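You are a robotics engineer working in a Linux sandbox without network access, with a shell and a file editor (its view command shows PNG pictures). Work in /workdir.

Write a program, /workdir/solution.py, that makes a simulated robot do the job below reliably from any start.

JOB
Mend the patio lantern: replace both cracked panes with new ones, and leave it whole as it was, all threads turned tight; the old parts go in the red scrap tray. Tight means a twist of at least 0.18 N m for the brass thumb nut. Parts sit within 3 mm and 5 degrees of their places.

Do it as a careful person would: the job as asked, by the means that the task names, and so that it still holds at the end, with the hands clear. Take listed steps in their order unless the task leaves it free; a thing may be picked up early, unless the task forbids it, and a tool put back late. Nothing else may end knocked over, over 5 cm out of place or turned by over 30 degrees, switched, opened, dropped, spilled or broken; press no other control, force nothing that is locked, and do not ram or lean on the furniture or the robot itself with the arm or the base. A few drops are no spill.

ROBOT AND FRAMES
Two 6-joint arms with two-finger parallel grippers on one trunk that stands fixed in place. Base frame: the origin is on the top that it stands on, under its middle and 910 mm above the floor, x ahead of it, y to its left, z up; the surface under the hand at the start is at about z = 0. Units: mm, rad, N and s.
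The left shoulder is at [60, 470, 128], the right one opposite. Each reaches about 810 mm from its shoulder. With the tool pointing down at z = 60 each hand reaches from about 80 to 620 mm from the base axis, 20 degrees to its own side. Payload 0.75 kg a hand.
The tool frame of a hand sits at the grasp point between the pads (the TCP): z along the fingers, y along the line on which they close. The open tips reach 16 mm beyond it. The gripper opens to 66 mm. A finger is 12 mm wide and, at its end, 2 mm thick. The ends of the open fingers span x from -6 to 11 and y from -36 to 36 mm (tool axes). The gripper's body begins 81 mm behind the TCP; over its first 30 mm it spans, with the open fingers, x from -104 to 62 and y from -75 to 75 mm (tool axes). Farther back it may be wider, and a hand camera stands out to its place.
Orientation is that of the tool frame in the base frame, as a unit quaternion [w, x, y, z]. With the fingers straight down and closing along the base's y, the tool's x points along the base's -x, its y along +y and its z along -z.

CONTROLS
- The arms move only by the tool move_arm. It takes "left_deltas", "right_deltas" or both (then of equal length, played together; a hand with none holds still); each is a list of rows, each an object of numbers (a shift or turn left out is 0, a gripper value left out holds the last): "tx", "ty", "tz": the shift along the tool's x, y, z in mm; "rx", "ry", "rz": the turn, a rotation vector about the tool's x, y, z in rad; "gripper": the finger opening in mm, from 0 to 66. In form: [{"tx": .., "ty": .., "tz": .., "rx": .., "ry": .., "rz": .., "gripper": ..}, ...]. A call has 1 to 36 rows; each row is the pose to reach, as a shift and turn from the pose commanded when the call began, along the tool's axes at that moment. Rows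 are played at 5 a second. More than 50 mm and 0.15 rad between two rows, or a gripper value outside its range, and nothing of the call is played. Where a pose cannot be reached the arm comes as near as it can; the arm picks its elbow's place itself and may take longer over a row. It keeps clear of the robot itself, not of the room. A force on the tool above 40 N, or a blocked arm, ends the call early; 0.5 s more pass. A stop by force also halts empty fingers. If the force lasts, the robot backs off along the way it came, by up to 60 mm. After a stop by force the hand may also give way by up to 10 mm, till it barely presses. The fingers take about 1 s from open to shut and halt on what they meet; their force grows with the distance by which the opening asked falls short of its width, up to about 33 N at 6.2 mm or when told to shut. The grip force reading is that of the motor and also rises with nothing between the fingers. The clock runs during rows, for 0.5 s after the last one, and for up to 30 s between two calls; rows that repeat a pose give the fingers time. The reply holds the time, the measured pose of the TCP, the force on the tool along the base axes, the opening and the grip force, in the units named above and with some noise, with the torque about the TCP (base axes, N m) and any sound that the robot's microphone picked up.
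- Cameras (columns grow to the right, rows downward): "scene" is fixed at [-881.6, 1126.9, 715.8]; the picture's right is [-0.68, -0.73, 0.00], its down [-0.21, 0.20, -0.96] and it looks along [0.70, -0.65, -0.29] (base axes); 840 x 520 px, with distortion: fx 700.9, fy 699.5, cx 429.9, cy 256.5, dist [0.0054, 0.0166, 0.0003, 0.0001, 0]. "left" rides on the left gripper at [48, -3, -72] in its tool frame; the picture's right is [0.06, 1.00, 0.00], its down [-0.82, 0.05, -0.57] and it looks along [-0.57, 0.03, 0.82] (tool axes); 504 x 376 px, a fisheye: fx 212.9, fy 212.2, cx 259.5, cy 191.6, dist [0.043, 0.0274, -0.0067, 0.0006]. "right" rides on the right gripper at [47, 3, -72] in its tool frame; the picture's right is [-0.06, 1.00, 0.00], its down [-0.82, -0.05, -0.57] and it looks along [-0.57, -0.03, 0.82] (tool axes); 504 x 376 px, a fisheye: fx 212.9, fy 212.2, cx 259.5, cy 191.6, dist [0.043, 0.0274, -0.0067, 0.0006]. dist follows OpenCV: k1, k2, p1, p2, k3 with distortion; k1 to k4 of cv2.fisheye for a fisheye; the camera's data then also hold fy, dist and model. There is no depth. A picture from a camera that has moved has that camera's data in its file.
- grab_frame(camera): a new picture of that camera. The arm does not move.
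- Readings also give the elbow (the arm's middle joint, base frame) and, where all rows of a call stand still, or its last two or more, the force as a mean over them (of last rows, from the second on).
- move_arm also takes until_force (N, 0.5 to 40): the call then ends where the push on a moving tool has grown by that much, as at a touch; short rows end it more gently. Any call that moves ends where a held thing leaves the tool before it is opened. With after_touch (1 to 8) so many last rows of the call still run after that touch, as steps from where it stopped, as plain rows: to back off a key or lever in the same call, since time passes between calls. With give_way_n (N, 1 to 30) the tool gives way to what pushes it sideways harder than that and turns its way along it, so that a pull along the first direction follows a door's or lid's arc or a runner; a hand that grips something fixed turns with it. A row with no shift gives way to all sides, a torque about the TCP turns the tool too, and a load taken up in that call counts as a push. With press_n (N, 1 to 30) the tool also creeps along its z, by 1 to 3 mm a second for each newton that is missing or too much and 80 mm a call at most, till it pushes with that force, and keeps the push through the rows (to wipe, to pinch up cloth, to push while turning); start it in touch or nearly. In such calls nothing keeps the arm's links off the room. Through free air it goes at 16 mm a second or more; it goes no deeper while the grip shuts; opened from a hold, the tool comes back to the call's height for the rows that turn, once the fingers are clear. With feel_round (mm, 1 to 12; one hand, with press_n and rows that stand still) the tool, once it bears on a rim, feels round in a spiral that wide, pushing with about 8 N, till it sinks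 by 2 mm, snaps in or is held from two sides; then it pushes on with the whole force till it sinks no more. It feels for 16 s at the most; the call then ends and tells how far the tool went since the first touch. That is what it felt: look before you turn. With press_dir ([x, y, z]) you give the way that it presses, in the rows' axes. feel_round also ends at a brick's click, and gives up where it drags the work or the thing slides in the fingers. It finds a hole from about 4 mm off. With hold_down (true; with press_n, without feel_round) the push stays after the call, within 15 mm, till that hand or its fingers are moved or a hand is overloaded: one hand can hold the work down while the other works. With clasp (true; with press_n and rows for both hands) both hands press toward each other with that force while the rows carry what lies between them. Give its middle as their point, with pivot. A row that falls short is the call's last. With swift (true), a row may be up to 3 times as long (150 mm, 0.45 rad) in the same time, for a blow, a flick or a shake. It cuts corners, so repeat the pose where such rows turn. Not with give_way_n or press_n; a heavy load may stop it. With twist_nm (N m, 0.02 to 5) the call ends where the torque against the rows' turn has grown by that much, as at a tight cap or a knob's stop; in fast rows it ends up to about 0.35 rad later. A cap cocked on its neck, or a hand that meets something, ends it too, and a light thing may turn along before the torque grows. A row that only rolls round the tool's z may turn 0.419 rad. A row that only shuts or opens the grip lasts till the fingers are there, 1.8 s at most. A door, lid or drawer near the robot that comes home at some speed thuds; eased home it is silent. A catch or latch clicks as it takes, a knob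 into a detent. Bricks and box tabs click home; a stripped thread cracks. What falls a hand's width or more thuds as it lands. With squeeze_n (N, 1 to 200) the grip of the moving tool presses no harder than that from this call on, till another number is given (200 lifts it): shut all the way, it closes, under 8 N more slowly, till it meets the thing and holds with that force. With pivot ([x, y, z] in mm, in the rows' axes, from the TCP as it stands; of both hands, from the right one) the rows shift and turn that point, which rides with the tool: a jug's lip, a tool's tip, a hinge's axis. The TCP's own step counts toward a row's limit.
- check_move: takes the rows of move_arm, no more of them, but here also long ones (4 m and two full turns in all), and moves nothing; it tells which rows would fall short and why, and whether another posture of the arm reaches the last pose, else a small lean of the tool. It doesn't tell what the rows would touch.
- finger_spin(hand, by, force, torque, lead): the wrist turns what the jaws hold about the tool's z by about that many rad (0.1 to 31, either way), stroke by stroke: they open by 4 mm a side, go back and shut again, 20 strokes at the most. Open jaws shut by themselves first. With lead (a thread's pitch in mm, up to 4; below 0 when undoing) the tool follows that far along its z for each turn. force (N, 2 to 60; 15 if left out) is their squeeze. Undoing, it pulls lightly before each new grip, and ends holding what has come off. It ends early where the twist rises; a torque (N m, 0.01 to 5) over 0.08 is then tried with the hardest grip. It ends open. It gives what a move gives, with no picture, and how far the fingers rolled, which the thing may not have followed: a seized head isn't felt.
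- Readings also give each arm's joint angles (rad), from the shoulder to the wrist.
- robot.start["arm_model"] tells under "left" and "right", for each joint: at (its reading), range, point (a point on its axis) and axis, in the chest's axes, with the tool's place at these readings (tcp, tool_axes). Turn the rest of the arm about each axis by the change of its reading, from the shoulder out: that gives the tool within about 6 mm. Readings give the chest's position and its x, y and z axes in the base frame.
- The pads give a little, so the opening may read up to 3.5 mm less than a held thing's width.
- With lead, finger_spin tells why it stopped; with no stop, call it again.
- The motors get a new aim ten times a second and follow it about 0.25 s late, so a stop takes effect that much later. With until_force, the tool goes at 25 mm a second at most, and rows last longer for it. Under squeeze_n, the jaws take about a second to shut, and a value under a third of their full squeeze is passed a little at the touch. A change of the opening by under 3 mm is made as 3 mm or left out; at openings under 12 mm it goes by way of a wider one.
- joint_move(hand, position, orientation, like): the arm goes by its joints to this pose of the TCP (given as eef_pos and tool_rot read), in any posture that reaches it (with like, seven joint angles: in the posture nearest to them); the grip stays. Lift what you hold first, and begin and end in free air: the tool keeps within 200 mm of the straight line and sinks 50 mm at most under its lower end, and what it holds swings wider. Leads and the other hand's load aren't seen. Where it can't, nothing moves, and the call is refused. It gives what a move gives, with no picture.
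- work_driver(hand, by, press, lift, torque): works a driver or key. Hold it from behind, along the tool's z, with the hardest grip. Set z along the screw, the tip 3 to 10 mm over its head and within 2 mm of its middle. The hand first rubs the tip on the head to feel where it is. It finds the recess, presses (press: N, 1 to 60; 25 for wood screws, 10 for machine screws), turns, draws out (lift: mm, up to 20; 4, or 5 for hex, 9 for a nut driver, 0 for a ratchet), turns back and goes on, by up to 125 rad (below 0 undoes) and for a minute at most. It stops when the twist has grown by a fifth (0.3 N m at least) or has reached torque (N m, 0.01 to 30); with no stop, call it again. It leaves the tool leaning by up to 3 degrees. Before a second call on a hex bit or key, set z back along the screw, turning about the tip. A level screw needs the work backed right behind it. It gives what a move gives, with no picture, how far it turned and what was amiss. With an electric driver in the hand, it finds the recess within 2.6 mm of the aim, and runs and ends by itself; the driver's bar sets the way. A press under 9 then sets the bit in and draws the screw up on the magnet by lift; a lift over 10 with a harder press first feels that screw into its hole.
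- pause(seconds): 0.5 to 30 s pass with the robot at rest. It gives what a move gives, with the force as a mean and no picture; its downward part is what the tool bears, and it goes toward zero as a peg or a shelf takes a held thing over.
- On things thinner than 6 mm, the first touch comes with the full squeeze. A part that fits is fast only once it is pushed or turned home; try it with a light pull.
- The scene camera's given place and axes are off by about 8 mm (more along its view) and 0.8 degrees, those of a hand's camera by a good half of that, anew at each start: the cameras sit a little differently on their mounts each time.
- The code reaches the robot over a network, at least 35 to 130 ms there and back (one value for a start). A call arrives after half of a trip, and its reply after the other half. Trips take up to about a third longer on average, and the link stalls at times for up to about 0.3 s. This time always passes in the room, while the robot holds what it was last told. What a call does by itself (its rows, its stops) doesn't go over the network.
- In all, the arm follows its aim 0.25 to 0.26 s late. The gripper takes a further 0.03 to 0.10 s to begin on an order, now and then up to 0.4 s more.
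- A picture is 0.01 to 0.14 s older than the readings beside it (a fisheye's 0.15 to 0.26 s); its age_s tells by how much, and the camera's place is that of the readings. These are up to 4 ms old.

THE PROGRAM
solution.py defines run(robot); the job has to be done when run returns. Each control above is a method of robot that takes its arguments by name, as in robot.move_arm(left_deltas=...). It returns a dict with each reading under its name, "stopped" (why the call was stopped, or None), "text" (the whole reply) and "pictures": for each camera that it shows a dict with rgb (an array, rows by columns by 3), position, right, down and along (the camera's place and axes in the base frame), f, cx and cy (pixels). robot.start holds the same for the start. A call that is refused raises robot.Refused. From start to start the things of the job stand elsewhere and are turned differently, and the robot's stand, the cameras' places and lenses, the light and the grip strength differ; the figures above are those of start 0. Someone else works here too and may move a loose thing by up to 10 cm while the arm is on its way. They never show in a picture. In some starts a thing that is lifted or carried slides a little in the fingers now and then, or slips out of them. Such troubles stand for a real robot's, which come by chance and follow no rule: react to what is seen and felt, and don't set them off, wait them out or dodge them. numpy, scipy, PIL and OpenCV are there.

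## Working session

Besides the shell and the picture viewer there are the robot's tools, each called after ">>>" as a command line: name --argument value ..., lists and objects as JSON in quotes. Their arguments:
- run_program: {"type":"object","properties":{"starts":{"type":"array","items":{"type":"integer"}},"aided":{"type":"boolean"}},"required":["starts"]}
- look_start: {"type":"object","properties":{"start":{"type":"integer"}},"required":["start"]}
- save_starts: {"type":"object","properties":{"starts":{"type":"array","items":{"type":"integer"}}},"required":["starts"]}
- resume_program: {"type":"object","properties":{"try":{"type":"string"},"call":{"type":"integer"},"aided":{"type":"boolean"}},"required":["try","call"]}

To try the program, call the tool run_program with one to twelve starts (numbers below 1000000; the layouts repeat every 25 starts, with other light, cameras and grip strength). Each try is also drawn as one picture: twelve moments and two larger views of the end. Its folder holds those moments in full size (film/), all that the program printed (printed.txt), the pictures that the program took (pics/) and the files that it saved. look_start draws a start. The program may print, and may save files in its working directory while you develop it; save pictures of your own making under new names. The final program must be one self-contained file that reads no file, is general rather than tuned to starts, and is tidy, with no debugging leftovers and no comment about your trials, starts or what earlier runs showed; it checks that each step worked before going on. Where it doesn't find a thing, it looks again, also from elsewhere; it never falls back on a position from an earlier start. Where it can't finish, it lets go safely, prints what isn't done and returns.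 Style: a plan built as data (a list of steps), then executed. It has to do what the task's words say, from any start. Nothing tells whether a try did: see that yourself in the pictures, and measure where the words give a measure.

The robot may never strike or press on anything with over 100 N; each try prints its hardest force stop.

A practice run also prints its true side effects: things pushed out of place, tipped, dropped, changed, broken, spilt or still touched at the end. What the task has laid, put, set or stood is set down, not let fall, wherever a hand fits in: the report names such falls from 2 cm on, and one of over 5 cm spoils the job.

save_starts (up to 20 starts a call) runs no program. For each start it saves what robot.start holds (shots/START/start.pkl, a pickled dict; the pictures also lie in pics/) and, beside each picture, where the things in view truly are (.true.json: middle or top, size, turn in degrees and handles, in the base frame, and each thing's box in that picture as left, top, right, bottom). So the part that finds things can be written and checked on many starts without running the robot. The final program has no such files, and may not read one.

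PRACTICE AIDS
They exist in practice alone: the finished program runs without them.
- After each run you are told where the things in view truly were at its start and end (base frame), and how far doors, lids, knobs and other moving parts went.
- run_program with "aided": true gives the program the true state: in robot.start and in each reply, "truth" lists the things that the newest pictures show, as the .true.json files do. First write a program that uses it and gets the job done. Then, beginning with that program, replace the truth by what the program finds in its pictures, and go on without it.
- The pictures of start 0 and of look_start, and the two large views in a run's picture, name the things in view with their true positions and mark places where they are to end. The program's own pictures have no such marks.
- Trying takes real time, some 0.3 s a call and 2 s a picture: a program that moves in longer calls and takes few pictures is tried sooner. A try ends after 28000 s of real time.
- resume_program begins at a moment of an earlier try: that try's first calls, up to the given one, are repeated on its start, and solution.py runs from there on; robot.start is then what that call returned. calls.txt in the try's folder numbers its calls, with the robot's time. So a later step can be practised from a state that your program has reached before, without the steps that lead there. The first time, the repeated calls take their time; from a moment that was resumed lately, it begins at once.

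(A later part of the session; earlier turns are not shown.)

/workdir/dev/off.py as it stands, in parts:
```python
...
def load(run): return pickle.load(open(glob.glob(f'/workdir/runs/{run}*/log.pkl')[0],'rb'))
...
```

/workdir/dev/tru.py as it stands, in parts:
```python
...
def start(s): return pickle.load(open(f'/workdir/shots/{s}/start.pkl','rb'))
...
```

```bash
cd /workdir && cat src/i_parts.py src/h_walking.py
```

```text
# --------------------------------------------------------- roof, frame and nuts

STROKE, STROKE_RISE, NUT_START = 5.48, 0.87, 6.0
TIGHT = 0.30
AIMS = [(0, 0)] + [(1.8 * np.cos(angle), 1.8 * np.sin(angle)) for angle in np.array([0, 2, 4, 1, 3, 5]) * np.pi / 3]


def seat_of(world, name):
    return world.poses["lantern"] @ world.seat(name)


def serves_at_seat(world, arm, name, grasp):
    """Whether a part held like this can be put on the lantern."""
    poses = [shift(z=rise) @ seat_of(world, name) @ grasp for rise in (0, 30)]
    return lean_of(grasp) < 8 * DEG and (KINDS[name] is NUT or world.handiest(arm, [poses], 40, FIXTURES) is not None)


def part_grasp(world, arm, name, T):
    """The tool pose to take a part at T with, or None; if possible one that also serves at the part's seat.

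    A nut that has toppled may also be taken by its faces."""
    floor = as_load(name, T).balls[:, 2].min()
    tips = [(x, y * PARTS[name].opening / 2, 14.45) for x, y in product((-3, 9), (-1, 1))]
    lies = [T, levelled(T, Z * WHEEL)] if KINDS[name] is NUT and abs(T[2, 2]) < 0.9 else [T]
    tools = [lie @ G @ around(PADS, Y, lean * DEG)
             for lie, lean, G in product(lies, range(-180, 180, 10), PARTS[name].grasps)]
    tools = [shift(z=max(floor + 1 - carry(P, tips)[:, 2].min(), 0)) @ P
             for P in tools if lean_of(P) < LEAN and abs(P[2, 1]) < 0.45]
    boxes = world.obstacles((name, "tray", "lantern") if floor > 100 else (name, "tray"))
    boxes = [(B, hull) for B, hull in boxes + world.tray_rims() + world.studs() if B[2, 3] + hull[3] > floor + 5]
    costs = [5 * lean_of(G) + 8 * abs(G[2, 1]) + 2 * (not serves_at_seat(world, arm, name, G))
             + 0.01 * apart(seat_of(world, name) @ G, pose(shoulder(arm.side))) for G in (inv(T) @ P for P in tools)]
    index = world.handiest(arm, [[P, shift(z=28) @ P] for P in tools], PARTS[name].opening, boxes, costs, 1.5)
    return None if index is None else tools[index]


def park(world):
    """Set the parts that the hands hold down on the table, and note where they are."""
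    for arm in (arm for arm in world.arms if arm.load and arm.load.name in SEATS):
        name, T = arm.load.name, free_place(world, arm)
        place = T @ arm.load.pose
        world.travel(arm, arm.above(T, PARTS[name].rise))
        measure_load(world, arm.look())
        touch_down(arm, place @ inv(arm.load.pose))
        world.poses[name] = shift(*(arm.tool @ arm.load.pose - place)[:2, 3], 1.0) @ place
        let_go(arm, 62)
        locate(world, arm, name)
    world.rest(world.other(world.worker))


def take_up(world, name):
    """Take a loose part from where it lies, with the working hand if that gets at it."""
    arm, part = world.worker, PARTS[name]
    world.rest(world.other(arm))
    if part_grasp(world, arm, name, world.poses[name]) is None:
        world.rest(arm)
        arm = world.other(arm)
    approach(world, arm, name, lambda T: part_grasp(world, arm, name, T), 62, part.opening,
             Z * (-20 if KINDS[name] is NUT else 0))
    seize(arm, name, world.poses[name])
    del world.poses[name]
    world.fallen.discard(name)
    lift(arm, part.rise, part.rise / 2)


def fetch(world, name):
    """Get a parked part into the working hand as its seat needs it, setting it down anew until it is held so."""
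    arm = world.worker
    for _ in range(6):
        park(world)
        take_up(world, name)
        if arm.load and serves_at_seat(world, arm, name, inv(arm.load.pose)):
            return
    raise Trouble(f"the {name} can't be taken as it has to be held")


def note_fall(world, name, T):
    """A part has slipped from the fingers at T: it is to be looked for below, on the lantern or on the table."""
    over_lantern = np.abs(carry(inv(world.poses["lantern"]), T[:3, 3])[:2]).max() < 80
    world.poses[name] = flat(*T[:2, 3], SEATS[name][2, 3] + 8 if over_lantern else 0, yaw_of(T))
    world.fallen.add(name)


def gather_fallen(world):
    """Find each part that has fallen, and park it properly."""
    for name in list(world.fallen):
        locate(world, world.worker, name, here=False)
        take_up(world, name)
        park(world)


def lift_off(world, name):
    """Take the roof or the frame off the studs and park it."""
    arm = world.worker
    if name in world.mounted:
        approach(world, arm, "lantern", lambda L: part_grasp(world, arm, name, L @ SEATS[name]), 55,
                 PARTS[name].opening, SEATS[name][:3, 3])
        seize(arm, name, seat_of(world, name))
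        del world.mounted[name]
        lift(arm, 50, STUD_TIP + 3 - SEATS[name][2, 3])
    park(world)


def thread_on(world, arm, name, offset):
    """Lower the part in the hand over the studs, feeling for them where it is held up; False if it doesn't go on."""
    height, point = STUD_TIP - SEATS[name][2, 3], arm.load.pose[:3, 3]
    seat = seat_of(world, name)
    if KINDS[name] is NUT:
        seat = flat(*seat[:3, 3], yaw_of(arm.tool @ arm.load.pose))
    T = shift(*offset) @ seat @ inv(arm.load.pose)
    arm.line(shift(z=height + 11) @ T, 4)
    end = NUT_START if KINDS[name] is NUT else 0.0
    for stage, rise in enumerate((height - 3.5, end + 3) if height - end > 10 else (height - 3.5,)):
        slip = sink(arm, shift(z=rise) @ T, point, [spiral(2.5)] * (stage + 1), steer=stage == 0)
        if slip is None:
            return False
        T = slip @ T
    return not descend(arm, shift(z=end - 4) @ T, point)


def put_back(world, name):
    """Put a parked part on the studs again. Roof and frame hide the lantern, so it is looked at before."""
    arm, is_nut = world.worker, KINDS[name] is NUT
    focus = SEATS[name][:3, 3] * (1, 1, 0) + Z * 160
    rise = STUD_TIP + 14 - SEATS[name][2, 3]

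    def target(L):
        T = L @ SEATS[name] @ inv(arm.load.pose)
        return facing(arm, T, L[:3, 3]) if is_nut else T

    if name in world.mounted:
        return
    if not is_nut:
        park(world)
        hover(world, arm, "lantern", lambda L: part_grasp(world, arm, name, L @ SEATS[name]), rise, 66, focus)
    fetch(world, name)
    for offset in AIMS:
        if is_nut:
            hover(world, arm, "lantern", target, rise, None, focus)
        else:
            world.travel(arm, arm.above(target(world.poses["lantern"]), rise))
        if not measure_load(world, arm.view if is_nut else arm.look()):
            raise Trouble(f"the {name} is not to be made out in the hand")
        if thread_on(world, arm, name, offset):
            world.mounted[name] = NUT_START if is_nut else 0.0
            let_go(arm, 40)
            return
        lift(arm, 20)
    raise Trouble(f"the {name} doesn't go on the studs")


def reach_for_nut(world, arm, name, roll):
    """Bring the open fingers round a nut on its stud; returns the tool pose for the nut when it is run down."""
    grasp = world.seat(name) @ NUT_PART.grasps[0]
    T = approach(world, arm, "lantern", lambda L: with_roll(arm, L @ grasp, roll), 34, 36, grasp[:3, 3])
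    return shift(z=-world.mounted[name]) @ T


def felt_place(T, touches):
    """Shift a tool pose onto a nut. Each touch, a pose of the shut fingers, tells where it is along their line."""
    lines = np.array([touch[:2, 1] for touch in touches])
    gaps = [touch[:2, 1] @ (touch - T)[:2, 3] for touch in touches]
    return shift(*np.linalg.solve(lines.T @ lines + 0.1 * np.eye(2), lines.T @ gaps)) @ T


def comes_free(arm):
    """Pull lightly at what the fingers hold."""
    here, height = arm.joints, arm.tool[2, 3]
    up = arm.need(shift(z=5) @ arm.tool)
    arm.follow([up, up], relax=False)
    if arm.tool[2, 3] - height > 1.5 and arm.bearing > -TOUCH:
        return True
    arm.follow([here], lead=0)
    return False


def unscrew(world, name):
    """Turn a nut off its stud and park it."""
    arm = world.worker
    if name in world.mounted:
        T = reach_for_nut(world, arm, name, STROKE / 2)
        for stroke in range(14):
            shut_on(arm, name, 15 if stroke else 200)
            gripped = arm.tool
            arm.roll(-STROKE)
            T = felt_place(T, [gripped, arm.tool])
            world.mounted[name] = min(world.mounted[name] + STROKE_RISE, NUT_START)
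            if world.mounted[name] == NUT_START and comes_free(arm):
                break
            arm.grip(34)
            arm.roll(STROKE)
            arm.settle(shift(z=world.mounted[name]) @ T, 1.0)
        else:
            raise Trouble(f"the {name} doesn't come off")
        seize(arm, name, arm.tool @ inv(NUT_PART.grasps[0]))
        del world.mounted[name]
        lift(arm, 18)
    park(world)


def resisting_twist(arm):
    return -arm.reading("torque") @ arm.tool[:3, 2]


def snug_up(arm):
    """Turn on in small steps; True once the twist shows the nut to be tight."""
    twists = []
    while arm.joints[5] < JOINT_HIGH[5] - 0.1:
        arm.roll(0.04 if twists and twists[-1] > 0.2 else 0.08)
        twists.append(resisting_twist(arm))
        if len(twists) >= 2 and np.mean(twists[-2:]) > TIGHT:
            return True
        if len(twists) >= 8 and np.mean(twists[-4:]) > 0.24 and np.mean(twists[-4:]) < np.mean(twists[-8:-4]) + 0.02:
            return True
        if len(twists) >= 6 and max(twists[-3:]) < 0.1:
            return False
    return False


def tighten(world, name):
    """Run a nut down its stud and turn it tight."""
    arm = world.worker
    T = reach_for_nut(world, arm, name, -STROKE / 2)
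    seated = False
    for _ in range(18):
        shut_on(arm, name)
        gripped = arm.tool
        if seated and snug_up(arm):
            if world.mounted[name] > 2.5:
                raise Trouble(f"the {name} jams before it is down")
            world.mounted[name] = 0.0
            arm.grip(36)
            lift(arm, 34)
            return
        seated = not seated and (not arm.roll(STROKE, twist_nm=0.12) or resisting_twist(arm) > 0.14)
        T = felt_place(T, [gripped, arm.tool])
        world.mounted[name] = max(world.mounted[name] - STROKE_RISE * (arm.joints[5] / STROKE + 0.5), 0.0)
        arm.grip(34)
        if not arm.anchored:
            arm.anchor()
        arm.roll(-STROKE / 2 - arm.joints[5])
        arm.settle(shift(z=world.mounted[name]) @ T, 0.8)
    raise Trouble(f"the {name} doesn't get tight")


# ---------------------------------------------------------- walking the lantern
# The lantern is too heavy to lift. Held by its chimney and tipped onto a corner, it can be swung about that corner.

PIVOTS, FINE_PIVOTS = (np.array([(*68 * corner, angle * DEG) for corner, angle in product(CORNERS, angles) if angle])
                       for angles in (range(-36, 37, 12), range(-36, 37, 6)))
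RIM = np.outer(70 + 1j * np.arange(-70, 70, 14), [1, 1j, -1, -1j]).ravel()
CHIMNEY, TIP = 192.0, 3 * DEG
CHIMNEY_GRASPS = [flat(0, 0, CHIMNEY, yaw * DEG) @ DOWN @ about(Y, lean * DEG)
                  for yaw, lean in product(range(0, 360, 15), (0, 10, -10, 18, -18, 24, -24, 30, -30))]


def planar(T):
    return complex(*T[:2, 3]), np.exp(1j * yaw_of(T))


def outside(points, half_x, half_y):
    return np.hypot(np.maximum(np.abs(points.real) - half_x, 0), np.maximum(np.abs(points.imag) - half_y, 0))


def clearance(world, place, heading):
    """The room that the lantern's foot has at these places and headings."""
    rim = place[..., None] + heading[..., None] * RIM
    room = np.full(place.shape, np.inf)
    for T, (half_x, half_y, bottom, _) in world.obstacles(("lantern", *SEATS))[1:]:
        at, turn = planar(T)
        if bottom == 0 and box_gap(world.poses["lantern"][:3, 3], T, (half_x, half_y, 0, 1)) < 450:
            room = np.minimum(room, outside((rim - at) / turn, half_x, half_y).min(axis=-1))
    return room


def search_walk(world, miss, menus, spare):
    """The fewest pivots (x, y, angle), one from each menu, that bring the miss to zero; None if there are none."""
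    place, heading = (np.array([value]) for value in planar(world.poses["lantern"]))
    if miss(place, heading, 0.0)[0] == 0:
        return []
    least_room = min(5 + spare, clearance(world, place, heading)[0] - 2)
    routes, cost = np.zeros((1, 0, 3)), np.zeros(1)
    for menu in menus:
        corners, turns = menu[:, :2] @ [[1], [1j]], np.exp(1j * np.outer(menu[:, 2], [0, 1 / 3, 2 / 3, 1]))
        places = place[:, None, None] + heading[:, None, None] * corners * (1 - turns)
        headings = heading[:, None, None] * turns
        room = clearance(world, places[..., 1:], headings[..., 1:]).min(axis=-1)
        lean = np.min([shortfall(arm, places, CHIMNEY).max(axis=-1) for arm in world.arms], axis=0)
        costs = cost[:, None] + lean / 60 + 0.5 * np.abs(menu[:, 2]) + np.maximum(30 - room, 0) / 20
        parent, choice = np.nonzero((room > least_room) & (lean < 89 - spare))
        place, heading, cost = places[parent, choice, -1], headings[parent, choice, -1], costs[parent, choice]
        routes, misses = np.concatenate([routes[parent], menu[choice, None]], axis=1), miss(place, heading, spare)
        if np.any(misses == 0):
            return list(routes[np.argmin(np.where(misses == 0, cost + miss(place, heading, 16.0) / 5, np.inf))])
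        if len(cost) > 500:
            order = np.argsort(misses + 10 * cost)
            cells = np.round(np.c_[place.real / 10, place.imag / 10, np.angle(heading) / 0.2][order])
            keep = order[np.sort(np.unique(cells, axis=0, return_index=True)[1])[:500]]
            place, heading, cost, routes = place[keep], heading[keep], cost[keep], routes[keep]
    return None


def plan_walk(world, miss, rest=()):
    """A route close to the rest of an earlier one, else a new one."""
    close = [np.array([(x, y, np.clip(angle + change * DEG, -0.72, 0.72)) for change in range(-6, 7, 3)])
             for x, y, angle in rest]
    routes = (search_walk(world, miss, *way) for way in ((close, 3), ([PIVOTS] * 8, 9), ([FINE_PIVOTS] * 8, 4)))
    return next((route for route in routes if route is not None), None)


def pivot(world, corner, angle):
    """Tip the lantern onto a corner, swing it about that corner and let it down again."""
    def stance(L, tip, turn):
        return L @ around(corner, Z, turn) @ around(corner, unit(np.cross(Z, corner)), TIP * tip)

    def grasp_for(arm, L):
        stances = [L, stance(L, 1, 0), stance(L, 1, angle / 2), stance(L, 1, angle), stance(L, 0, angle)]
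        index = world.handiest(arm, [[S @ G for S in stances] for G in CHIMNEY_GRASPS], 60,
                               world.obstacles(("lantern", "roof")), [4 * lean_of(G) for G in CHIMNEY_GRASPS])
        return None if index is None else L @ CHIMNEY_GRASPS[index]

    ends = np.array([planar(stance(world.poses["lantern"], 0, turn))[0] for turn in (0, angle)])
    arm = min(world.arms,
              key=lambda arm: shortfall(arm, ends, CHIMNEY).max() + 0.02 * apart(arm.tool, world.poses["lantern"]))
    world.rest(world.other(arm))
    approach(world, arm, "lantern", lambda L: grasp_for(arm, L), 60, 60, Z * CHIMNEY)
    L = world.poses["lantern"]
    world.home = L if world.home is None else world.home
    shut_on(arm, "roof")
    grasp, extra = inv(L) @ arm.tool, np.zeros(3)
    count = int(abs(angle) / (8 * DEG)) + 1
    stages = [(np.linspace(0.1, 1, 8), np.zeros(8)), (np.ones(1), np.zeros(1))]
    stages += [(np.ones(5), angle * (i + np.linspace(0.2, 1, 5)) / count) for i in range(count)]
    stages += [(np.linspace(0.9, 0, 8), np.full(8, angle))]
    for tips, turns in stages:
        stances = [stance(L, tip, turn) for tip, turn in zip(tips, turns)]
        push = [tip * (11 * S[:3, :3] @ unit(corner) + 3 * Z + extra) for tip, S in zip(tips, stances)]
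        arm.follow([arm.need(S @ grasp) for S in stances], push=push, relax=tips[-1] == 0)
        error = (stances[-1] @ grasp - arm.tool)[:3, 3] * (1, 1, 0)
        extra = extra + 0.4 * error
        if np.linalg.norm(error) > 22:
            arm.follow([arm.joints], lead=0)
            break
    world.poses["lantern"] = levelled(arm.tool @ inv(grasp), Z * CHIMNEY)
    arm.grip(60)
    lift(arm, 62, 30)
    locate(world, arm, "lantern", Z * CHIMNEY)


def walk(world, miss):
    """Pivot the lantern until miss(place, heading, spare) is zero, adjusting the route after each look."""
    route = []
    for _ in range(16):
        route = plan_walk(world, miss, route[1:])
        if route is None:
            raise Trouble("there is no way to walk the lantern")
        if not route:
            return
        pivot(world, route[0] * (1, 1, 0), route[0][2])
    raise Trouble("the lantern doesn't get to its place")


def out_of_place(world, arm, balls):
    """A measure of how far the lantern is from where an arm can work on it and it is clear of these balls."""
    spots = [(0j, 230)] + [(planar(SEATS[nut])[0], 212) for nut in SEATS if KINDS[nut] is NUT]
    spots += [(planar(WINDOWS[k])[0], 256) for k in world.cracked]
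    balls = balls[balls[:, 2] - balls[:, 3] < STUD_TIP + 10]

    def miss(place, heading, spare):
        room = outside((balls[:, :2] @ (1, 1j) - place[:, None]) / heading[:, None], 57, 57) - balls[:, 3]
        return np.max([shortfall(arm, place + heading * spot, height, spare) for spot, height in spots]
                      + [9 + spare - room.min(axis=1)], axis=0)
    return miss


def choose_worker(world):
    """The arm for which the lantern has to be walked least, if possible one that reaches the new panes itself."""
    for pairs in ([(arm, arm) for arm in world.arms], [(arm, world.other(arm)) for arm in world.arms]):
        choices = []
        for (worker, fetcher), skip in product(pairs, (tuple(SEATS), ("lantern", *SEATS))):
            picks = [block_grasp(world, fetcher, world.poses["block"], k, skip) for k in world.stocked]
            if all(T is not None for T in picks):
                miss = out_of_place(world, worker, np.vstack([arm_balls(fetcher, fetcher.need(T), 24) for T in picks]))
                route = plan_walk(world, miss)
                if route is not None:
                    choices.append((len(route) + max(map(lean_of, picks)) / (10 * DEG), worker, miss))
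        if choices:
            return min(choices, key=lambda choice: choice[0])[1:]
    raise Trouble("the lantern and the new panes are out of reach")


def walk_within_reach(world):
    """Bring the lantern to where one arm reaches all of it from above."""
    for arm in world.arms:
        world.rest(arm)
    world.worker, miss = choose_worker(world)
    walk(world, miss)
    world.rest(world.other(world.worker))


def walk_home(world):
    if world.home is not None:
        at, turn = planar(world.home)
        walk(world, lambda place, heading, spare: np.maximum(np.abs(place - at) - 22 + spare, 0)
             + 100 * np.maximum(np.abs(np.angle(heading / turn)) - (13 - spare / 2) * DEG, 0))
```

```bash
cd /workdir && cat src/f_finding.py; ls dev; cat dev/mk.sh dev/full.py dev/ed.py
```

```text
# --------------------------------------------------------------- finding things

SURE, UNSURE, FALLEN = (12, 12, 2.5, 0.012, 0.012, 0.06), (25, 25, 20, 0.08, 0.08, 0.1), (25, 25, 20, 0.2, 0.2, 0.2)
AIM = unit([-0.17, 0, 1])


def good(found, count=40):
    return found.quality > 0.6 and found.count >= count


def patches(view, name, level, last, reach):
    """Patches of a thing's colour and size, if it stands at this level, within reach of its last pose."""
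    kind = KINDS[name]
    return [at for at, width in blobs(view, kind.colour, level + kind.height)
            if 0.3 < width / kind.width < 2.2 and np.all((WORK_AREA[0] < at[:2]) & (at[:2] < WORK_AREA[1]))
            and (last is None or np.linalg.norm(at[:2] - last[:2, 3]) < reach)]


def stray_wood(view, T, bodies):
    """The share of the wood round the block at T that no body accounts for. Its panes can feign its edges."""
    pixels = view.project(carry(T, list(product(range(-90, 91, 3), range(-85, 86, 3), [34]))))
    wood = pixels[view.inside(pixels) & (likeness("wood", view.colours(pixels)) > 0.5)]
    return np.sum(cast(bodies, view.rays(wood))[1] == "") / max(len(wood), 1)


def recognise(world, view, name, focus, reach=160):
    """Fit a thing in a view: at its last place, else at any patch of its colour within reach of that."""
    def fitted(T, **options):
        found = fit(view, inv(view.pose) @ T, solids, doubt, focus, others, **options)
        stray = stray_wood(view, found.pose, [(found.pose, solids), *others]) if name == "block" else 0.0
        return found._replace(quality=found.quality - 10 * stray)

    kind, last, solids, others = KINDS[name], world.poses.get(name), world.solids(name), world.others(view, name)
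    doubt = FALLEN if name in world.fallen else SURE if world.surveyed else UNSURE
    if last is not None:
        found = fitted(last, reaches=(12, 6, 3, 2))
        if good(found) and found.quality > (0.72 if world.surveyed else 0.9):
            return found
    seeds = [flat(*at[:2], level, 0 if last is None else yaw_of(last))
             for level in ({0, last[2, 3]} if name in world.fallen else {0})
             for at in patches(view, name, level, last, reach)]
    guesses = search(view, seeds[:6] + ([] if last is None else [last]), solids, kind.period, min(0.6 * kind.width, 63))
    if last is not None:
        period = np.pi / 2 if name in ("lantern", "block") and world.surveyed else kind.period
        guesses = [flat(*T[:3, 3], yaw_of(last) + wrap(yaw_of(T) - yaw_of(last), period)) for T in guesses]
    return max(filter(good, map(fitted, guesses[:6])), key=lambda found: found.quality, default=None)


def match_nut(view, at, last):
    """How well the yellow patch at a point can be covered by a nut, and the nut's pose then.

    How it lies shows only in a full view from near by; in doubt it is taken to lie as at its last pose."""
    def shape(T):
        return cast([(camera @ T, solids)], rays)[1] == "brass"

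    camera, eye, solids = inv(view.pose), view.pose[:3, 3], nut_solids(np.zeros(3))
    distance = np.linalg.norm(at - eye)
    steps = np.linspace(-20, 20, 40) * view.focal[0] / distance
    pixels = view.project(carry(camera, at)) + np.array(list(product(steps, steps)))
    seen, rays = likeness("nut", view.colours(pixels)), view.rays(pixels)
    down = rays @ view.pose[:3, :3].T
    ground = eye + down * (at[2] - eye[2]) / np.minimum(down[:, 2:], -0.05)
    middle = np.average(ground, axis=0, weights=seen + 1e-6)
    place, known, matches = pose(middle - Z * NUT.height), max(NUT_LIES, key=lambda lie: lie[:3, 2] @ last[:3, 2]), []
    for lie in NUT_LIES:
        T = shift(*(middle - np.average(ground, axis=0, weights=shape(place @ lie) + 1e-6))[:2]) @ place @ lie
        covered = shape(T)
        overlap = 1 - np.abs(covered - seen).sum() / (covered + seen + 1e-6).sum()
        matches.append((overlap + 0.01 * np.isclose(lie[2, 2], known[2, 2]), T))
    score, T = max(matches, key=lambda match: match[0])
    return score, T if distance < 230 and view.inside(pixels).all() else place @ known


def find_nut(world, view, name, reach):
    """The pose of a loose nut, which may lie on the table, in the tray, on the block or on the roof."""
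    eye, last = view.pose[:3, 3], world.poses[name]
    twins = [carry(T, Z * WHEEL) for other, T in world.placed().items() if other != name and KINDS[other] is NUT]
    spots = [at for level in (0.0, *LEDGES) if level < eye[2] - 60 for at in patches(view, name, level, last, reach)
             if world.level(at) == level
             and all(np.linalg.norm(np.cross(twin - eye, unit(at - eye))) > 16 for twin in twins)]
    spots.sort(key=lambda at: np.linalg.norm(at - last[:3, 3]))
    score, T = max((match_nut(view, at, last) for at in spots[:6]), key=lambda match: match[0], default=(0, None))
    return T if score > 0.8 else None


def find(world, view, name, focus, reach):
    """The pose of a thing as a view shows it, or None."""
    if KINDS[name] is NUT:
        return find_nut(world, view, name, reach)
    found = recognise(world, view, name, focus, reach)
    if found is None or name in world.fallen:
        return found and view.pose @ found.pose
    T = levelled(view.pose @ found.pose, focus)
    T[2, 3] = world.poses[name][2, 3] if name in PARTS else T[2, 3]
    return T


def viewpoints(world, arm, target, distances, elevations, room):
    """Postures from which the hand's camera sees a target between its fingers."""
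    postures = []
    aside = np.cross(Y, AIM)
    for distance, elevation in product(distances, np.array(elevations) * DEG):
        for azimuth in np.arange(0, 360, 30 if elevation < 1.5 else 360) * DEG:
            toward = about(Z, azimuth) @ about(Y, np.pi / 2 + elevation)
            for roll in np.arange(0, 360, 45) * DEG:
                R = (toward @ about(Z, roll))[:3, :3] @ np.array([aside, Y, AIM])
                q = arm.solve(pose(target - distance * R @ AIM - R @ arm.mount[:3, 3], R), 0.02)
                if q is not None and abs(q[3]) < 1.3:
                    postures.append(q)
    if not postures:
        return []
    return [q for q, gap in zip(postures, world.gaps(arm, postures, 66)) if gap > room]


def look_from(world, arm, q, gripper=66):
    world.travel(arm, forward(arm.side, q + arm.offsets), None if arm.load else gripper)
    return arm.look()


def overviews(world, arm, target):
    """Views of a target from above, beginning with the handiest one and then from well apart."""
    postures = viewpoints(world, arm, target, (280, 350), (90, 70, 50), 35)
    used = []
    while postures and len(used) < 4:
        def cost(q):
            spacing = min((np.linalg.norm(q - p) for p in used), default=0)
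            return 3 * tilt_of(forward(arm.side, q) @ DOWN) + 0.2 * np.linalg.norm(q - arm.joints) - min(spacing, 2)
        used.append(postures.pop(int(np.argmin([cost(q) for q in postures]))))
        yield look_from(world, arm, used[-1])


def table_views(world, centre):
    """Views of the whole table, from a point outward."""
    targets = [np.array([x, y, 0.0]) for x, y in product((170, 450), range(-625, 626, 250))]
    for target in sorted(targets, key=lambda target: np.linalg.norm(target - centre)):
        arm = min(world.arms, key=lambda arm: np.linalg.norm(target - shoulder(arm.side)))
        world.rest(world.other(arm))
        yield from islice(overviews(world, arm, target), 2)


def locate(world, arm, name, focus=(0, 0, 0), here=True):
    """Look at a thing and renew its pose; returns how far its focus was from where it was thought to be."""
    last = world.poses[name]

    def views():
        if here:
            yield arm.look()
        yield from overviews(world, arm, last[:3, 3] + Z * KINDS[name].height)
        if name in PARTS:
            yield from table_views(world, last[:3, 3])

    for attempt, view in enumerate(views()):
        T = find(world, view, name, focus, 160 * 1.8 ** max(attempt - 1, 0))
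        if T is not None:
            world.poses[name] = T
            return apart(T, last, focus)
    raise Trouble(f"the {name} is not to be seen")


# ------------------------------------------------------------------ calibration

STATIONS = [(205, 190, 0, 66), (310, 200, 0, 40), (230, 320, 0, 22), (320, 150, 90, 66), (320, 420, 0, 66),
            (250, 150, -90, 66), (150, 260, 90, 66)]
MIDDLE = {"lantern": Z * 150, "block": Z * 34, "tray": Z * 30}
JOINT_DOUBT = 0.04
POSE_NOISE = np.array([0.9, 0.9, 0.9, 0.004, 0.004, 0.004])


def sightings_of(world, name, arm=None):
    """The sightings of a thing at its present place."""
    found = [s for s in world.sightings if s.name == name]
    return [s for s in found if s.stay == found[-1].stay and arm in (None, s.view.arm)]


def calibrate(world):
    """Fit the arms' joint offsets and the things' places to all sightings; returns the misfit of each.

    Offsets that no arm has count against the newest sighting."""
    stays = {(s.name, s.stay): flat(*carry(s.view.pose @ s.fit.pose, s.focus)[:2], 0, yaw_of(s.view.pose @ s.fit.pose))
             for s in world.sightings}
    noise = np.diag(POSE_NOISE ** 2)
    weights = [np.linalg.cholesky(np.linalg.inv(s.fit.covariance + noise)).T for s in world.sightings]

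    def unpack(x):
        places = {stay: T @ flat(*d[:2], 0, d[2]) for (stay, T), d in zip(stays.items(), x[12:].reshape(-1, 3))}
        return dict(zip(world.arms, x[:12].reshape(2, 6))), places

    def misfit(x):
        offsets, places = unpack(x)
        errors = []
        for s, weight in zip(world.sightings, weights):
            camera = forward(s.view.arm.side, s.view.joints + offsets[s.view.arm]) @ s.view.arm.mount
            focus = pose(s.focus)
            errors.append(weight @ twist(inv(camera @ s.fit.pose @ focus) @ places[s.name, s.stay] @ focus))
        return np.ravel(errors)

    x = np.zeros(12 + 3 * len(stays))
    spread = np.r_[np.full(12, JOINT_DOUBT), np.tile([100, 100, 0.5], len(stays))]
    for scale in (30, 3):
        x, _ = robust_solve(misfit, x, spread, scale, 1.0, 3)
    offsets, places = unpack(x)
    for arm in world.arms:
        arm.offsets = offsets[arm]
    for s in world.sightings:
        s.view.pose = forward(s.view.arm.side, s.view.joints + s.view.arm.offsets) @ s.view.arm.mount
        world.poses[s.name] = places[s.name, s.stay]
    misfits = np.linalg.norm(misfit(x).reshape(-1, 6), axis=1)
    misfits[-1:] += np.inf if np.abs(x[:12]).max() > 4 * JOINT_DOUBT else 0
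    return misfits


def note(world, view, name):
    """Add a view of a thing to the calibration. Where views disagree, the thing has been moved or one is wrong."""
    view.pose = forward(view.arm.side, view.joints + view.arm.offsets) @ view.arm.mount
    found, sightings = recognise(world, view, name, MIDDLE[name], 260), world.sightings
    if found is None:
        return False
    stay = max((s.stay for s in sightings if s.name == name), default=0)
    sightings.append(Sighting(view, name, stay, found, MIDDLE[name]))
    while (misfits := calibrate(world)).max(initial=0) > 12:
        worst = sightings[np.argmax(misfits)]
        if (worst.name, worst.stay) == (name, stay) and sightings[-1].fit is found and sightings[-1].stay == stay:
            sightings[-1] = sightings[-1]._replace(stay=stay + 1)
        else:
            del sightings[np.argmax(misfits)]
    return any(s.fit is found for s in sightings)


def most_telling(world, arm, postures):
    """The posture whose view of the lantern tells most about the arm's joint offsets."""
    target = carry(world.poses["lantern"], MIDDLE["lantern"])

    def information(q):
        J = np.vstack([screws(arm.side, q, target), np.eye(6)[[0, 1, 5]]]) / POSE_NOISE
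        distance = np.linalg.norm(forward(arm.side, q)[:3, 3] - target)
        return J @ J.T / (1 + (distance / 150) ** 2)

    known = np.diag(np.r_[np.full(6, JOINT_DOUBT), 100, 100, 1] ** -2.0)
    known = known + sum(information(s.view.joints) for s in sightings_of(world, "lantern", arm))
    return int(np.argmax([np.linalg.slogdet(known + information(q))[1] - 0.15 * abs(q[5] - arm.joints[5])
                          for q in postures]))


def first_looks(world):
    """Look over the table with both hands until the lantern, the block and the tray have been seen."""
    views = {arm: [] for arm in world.arms}
    for count, (x, y, yaw, opening) in enumerate(STATIONS):
        for arm in sorted(world.arms, key=lambda arm: abs(arm.tool[1, 3])):
            world.travel(arm, flat(x, -y * SIDE[arm.side], 325, yaw * DEG * SIDE[arm.side]) @ DOWN, opening)
            views[arm].append(arm.look())
        if count >= 2:
            for arm in world.arms:
                arm.mount = fit_mount(arm.side, views[arm])
            for name, arm in product([name for name in MIDDLE if name not in world.poses], world.arms):
                any(note(world, view, name) for view in views[arm][::-1])
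            if set(MIDDLE) <= set(world.poses):
                return views
    raise Trouble("not to be seen: " + ", ".join(name for name in MIDDLE if name not in world.poses))


def survey(world):
    """Find the things of the job, and learn how the arms and their cameras truly sit."""
    views = first_looks(world)
    for arm in sorted(world.arms, key=lambda arm: abs(arm.tool[1, 3])):
        world.rest(world.other(arm))
        postures = []
        for count in range(10):
            seen = len(sightings_of(world, "lantern", arm))
            if seen >= 7:
                break
            if count < 3:
                postures = viewpoints(world, arm, carry(world.poses["lantern"], Z * 125), (220, 280, 340),
                                      (90, 70, 55, 40), 40 if seen else 70)
            if postures:
                views[arm].append(look_from(world, arm, postures.pop(most_telling(world, arm, postures))))
                note(world, views[arm][-1], "lantern")
        for name in ("block", "tray"):
            if world.poses[name][1, 3] * SIDE[arm.side] < 80:
                any(note(world, view, name) for view in overviews(world, arm, carry(world.poses[name], MIDDLE[name])))
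        arm.mount = fit_mount(arm.side, views[arm])
    calibrate(world)
    if min(len(sightings_of(world, "lantern", arm)) for arm in world.arms) < 4:
        raise Trouble("the lantern has not been seen well enough")
    world.surveyed = True


# ----------------------------------------------------------------------- cracks

def crack_signs(world, view, T):
    """For each window of the lantern at T, how much its bright thin lines in a view speak for a crack or against."""
    solids = body_solids(np.zeros(3)) + [Box("blue", (-48, -48, 28), (48, 48, POST_TOP))]
    solids += roof_solids(SEATS["roof"][:3, 3]) + frame_solids(SEATS["frame"][:3, 3])
    windows = [(T @ W, [Box(f"pane {k}", (-40, -1.5, 14), (40, 1.5, 100))]) for k, W in enumerate(WINDOWS)]
    pixels = np.stack(np.meshgrid(*map(np.arange, view.size)), axis=-1)
    _, found = cast([(T, solids), *windows, *world.others(view, "lantern")], view.rays(pixels))
    square = np.ones((5, 5), np.uint8)
    hidden = cv2.morphologyEx((likeness("black", view.rgb) > 0.5).astype(np.uint8), cv2.MORPH_OPEN, square)
    light = cv2.GaussianBlur(view.rgb[..., 0], (0, 0), 1.0)
    lines = light * cv2.morphologyEx(light, cv2.MORPH_TOPHAT, np.ones((7, 7), np.uint8))
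    masks = [cv2.erode(((found == f"pane {k}") & (hidden == 0) & view.inside(pixels)).astype(np.uint8), square) > 0
             for k in range(len(WINDOWS))]
    return [ramp(mask.sum(), 500, 1000) * np.log(np.clip(lines[mask].max(initial=0) / 0.18, 0.5, 2)) for mask in masks]


def window_views(world, in_doubt):
    """Further views from outside of the windows that are still in doubt."""
    for attempt, k, arm in product(range(2), range(len(WINDOWS)), world.arms):
        if in_doubt(k):
            W = world.poses["lantern"] @ WINDOWS[k] @ shift(z=PANE_HEIGHT / 2)
            postures = viewpoints(world, arm, W[:3, 3], (180 + 50 * attempt, 280), (50, 38, 26), 35)
            facing = [-unit(carry(inv(W) @ forward(arm.side, q), arm.mount[:3, 3]))[1] for q in postures]
            if max(facing, default=0) > 0.45:
                world.rest(world.other(arm))
                view = look_from(world, arm, postures[int(np.argmax(facing))])
                found = recognise(world, view, "lantern", MIDDLE["lantern"])
                if found:
                    yield view, found.pose


def find_cracks(world):
    """Tell the two cracked panes from the two sound ones."""
    signs, known = np.zeros(len(WINDOWS)), [(s.view, s.fit.pose) for s in sightings_of(world, "lantern")]
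    for count, (view, T) in enumerate(chain(known, window_views(world, lambda k: abs(signs[k]) < 0.6)), 1):
        signs += crack_signs(world, view, T)
        order = np.argsort(signs).tolist()
        if count >= len(known) and signs[order[2]] - signs[order[1]] > 0.28:
            world.cracked = set(order[2:])
            return
    raise Trouble("the cracked panes can't be told from the sound ones")
D.pkl
L.pkl
base0.py
blocks0.pkl
blocks1.pkl
cracks0.pkl
cracks1.pkl
cur.py
e1.py
e2.py
e3.py
e30.py
e31.py
e32.py
e33.py
e34.py
e35.py
e36.py
e4.py
e5.py
e6.py
e7.py
ed.py
exp1.py
exp10.py
exp11.py
exp12.py
exp13.py
exp14.py
exp15.py
exp16.py
exp2.py
exp3.py
exp4.py
exp5.py
exp6.py
exp7.py
exp8.py
exp9.py
exp_common.py
fallen.png
full.py
layouts.py
lib.py
lint.py
m.png
mk.sh
mont.py
nutm.py
nuts.pkl
o1.txt
o2.txt
off.py
p_body.py
p_feel.py
p_out.py
p_trim.py
panes.pkl
rec.py
res.py
sc0.png
sc1.png
show.py
src_v1
src_v2
src_v3
src_v4
src_v5
src_v6
src_v7
src_v8
src_v9
sv.py
t1.py
t10.py
t11.py
t12.py
t13.py
t14.py
t2.py
t20.py
t21.py
t22.py
t23.py
t24.py
t25.py
t26.py
t27.py
t28.py
t3.py
t30.py
t31.py
t32.py
t33.py
t34.py
t35.py
t4.py
t40.py
t5.py
t50.py
t51.py
t52.py
t53.py
t54.py
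t6.py
t60.py
t61.py
t62.py
t63.py
t64.py
t65.py
t66.py
t67.py
t68.py
t69.py
t7.py
t70.py
t71.py
t72.py
t73.py
t74.py
t75.py
t76.py
t77.py
t78.py
t79.py
t8.py
t80.py
t81.py
t82.py
t83.py
t84.py
t85.py
t86.py
t87.py
t88.py
t89.py
t9.py
t90.py
t91.py
t92.py
t93.py
t94.py
t95.py
tru.py
vis.py
wrap.py
x1.py
x2.py
x3.py
x4.py
x5.py
x6.py
z1.png
z2.png
cd /workdir; cat src/[a-z]_*.py dev/wrap.py "$@" > solution.py
def main(robot): steps(robot)
def sub(path,old,new,count=1):
    path='/workdir/'+path
    s=open(path).read(); assert old in s,(path,old); open(path,'w').write(s.replace(old,new,count))
def swap(path,name,new):
    "replace a top-level def (or method) by name"
    import re
    path='/workdir/'+path; s=open(path).read()
    m=re.search(r'^( *)def '+name+r'\(.*?(?=^\1\S|^\S|\Z)',s,re.S|re.M); assert m,name
    # extend: regex stops at the first line of the same or lower indent after the def line
    start=m.start(); ind=m.group(1); lines=s[start:].split('\n'); n=1
    while n<len(lines) and (not lines[n].strip() or lines[n].startswith(ind+' ')): n+=1
    while not lines[n-1].strip(): n-=1
    open(path,'w').write(s[:start]+new.strip('\n')+'\n'+'\n'.join(lines[n:]))
```

```bash
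cd /workdir && grep -l "nut has slipped" runs/*/printed.txt | while read f; do echo "== $f"; grep -n -i "slipped\|can't get at\|Not done\|mended" $f | cut -c1-150 | head -5; done; python - <<'E'
import pickle,glob
s=pickle.load(open(sorted(glob.glob('shots/*/start.pkl'))[0],'rb'))
import pprint; pprint.pprint(s['arm_model']['left'],width=200,compact=True)
E
ls runs/050_start132; tail -25 runs/050_start132/calls.txt | cut -c1-160
```

```text
== runs/035_start50/printed.txt
1:[154] take off the first nut: the first nut has slipped out of the fingers
== runs/035_start54/printed.txt
1:[213] take off the second nut: the second nut has slipped out of the fingers
== runs/035_start56/printed.txt
1:[132] take off the first nut: the first nut has slipped out of the fingers
== runs/035_start57/printed.txt
1:[227] take off the second nut: the second nut has slipped out of the fingers
== runs/044_start72/printed.txt
1:[459] put back the frame: the frame has slipped out of the fingers
2:[592] put back the first nut: the first nut has slipped out of the fingers
== runs/047_start78/printed.txt
1:[113] take off the first nut: the first nut has slipped out of the fingers
== runs/047_start85/printed.txt
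1:[607] put back the first nut: the first nut has slipped out of the fingers
== runs/050_start130/printed.txt
1:take off the first nut: the first nut has slipped out of the fingers
2:The lantern is mended.
== runs/050_start132/printed.txt
1:take off the first nut: the first nut has slipped out of the fingers
2:take off the first nut: the right hand can't get at the first nut
3:take off the first nut: the right hand can't get at the first nut
4:take off the first nut: the right hand can't get at the first nut
5:take off the first nut: the right hand can't get at the first nut
{'at': [0.86481, 0.0857, 0.0, 1.20829, 0.00052, 1.85912, 0.86341],
 'axis': [[0.0, 0.0, -1.0], [0.761, 0.6487, 0.0], [0.0, 0.0, 0.0], [0.761, 0.6487, 0.0], [-0.6241, 0.7321, -0.2731], [0.7611, 0.6486, -0.0005], [0.008, -0.0086, 0.9999]],
 'point': [[60.0, 470.0, -48.0], [60.0, 470.0, 0.0], [60.0, 470.0, 0.0], [115.2, 405.3, 293.8], [240.0, 258.9, 348.5], [302.4, 185.7, 375.8], [301.6, 186.6, 271.0]],
 'range': [[-3.05433, 3.05433], [-1.81514, 1.22173], [0.0, 0.0], [0.03491, 3.10669], [-3.05433, 3.05433], [-1.8326, 2.19911], [-3.05433, 3.05433]],
 'slides': [False, False, False, False, False, False, False],
 'tcp': [300.9, 187.4, 176.0],
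 'tool_axes': [[-1.0, 0.0007, 0.0072], [0.0008, 1.0, 0.0086], [-0.0072, 0.0086, -0.9999]]}
calls.txt
film
film.png
pics
printed.txt
solution.py
173 426.6 s pause
174 426.6 s grab_frame
175 432.9 s move_arm
176 433.9 s pause
177 434.0 s grab_frame
178 438.4 s move_arm
179 439.5 s pause
180 439.5 s grab_frame
181 445.4 s move_arm
182 451.2 s move_arm
183 452.2 s pause
184 452.3 s grab_frame
185 458.2 s move_arm
186 464.1 s move_arm
187 465.1 s pause
188 465.2 s grab_frame
189 471.2 s move_arm
190 477.1 s move_arm
191 478.2 s pause
192 478.2 s grab_frame
193 484.2 s move_arm
194 490.2 s move_arm
195 491.2 s pause
196 491.3 s grab_frame
197 497.2 s move_arm
```

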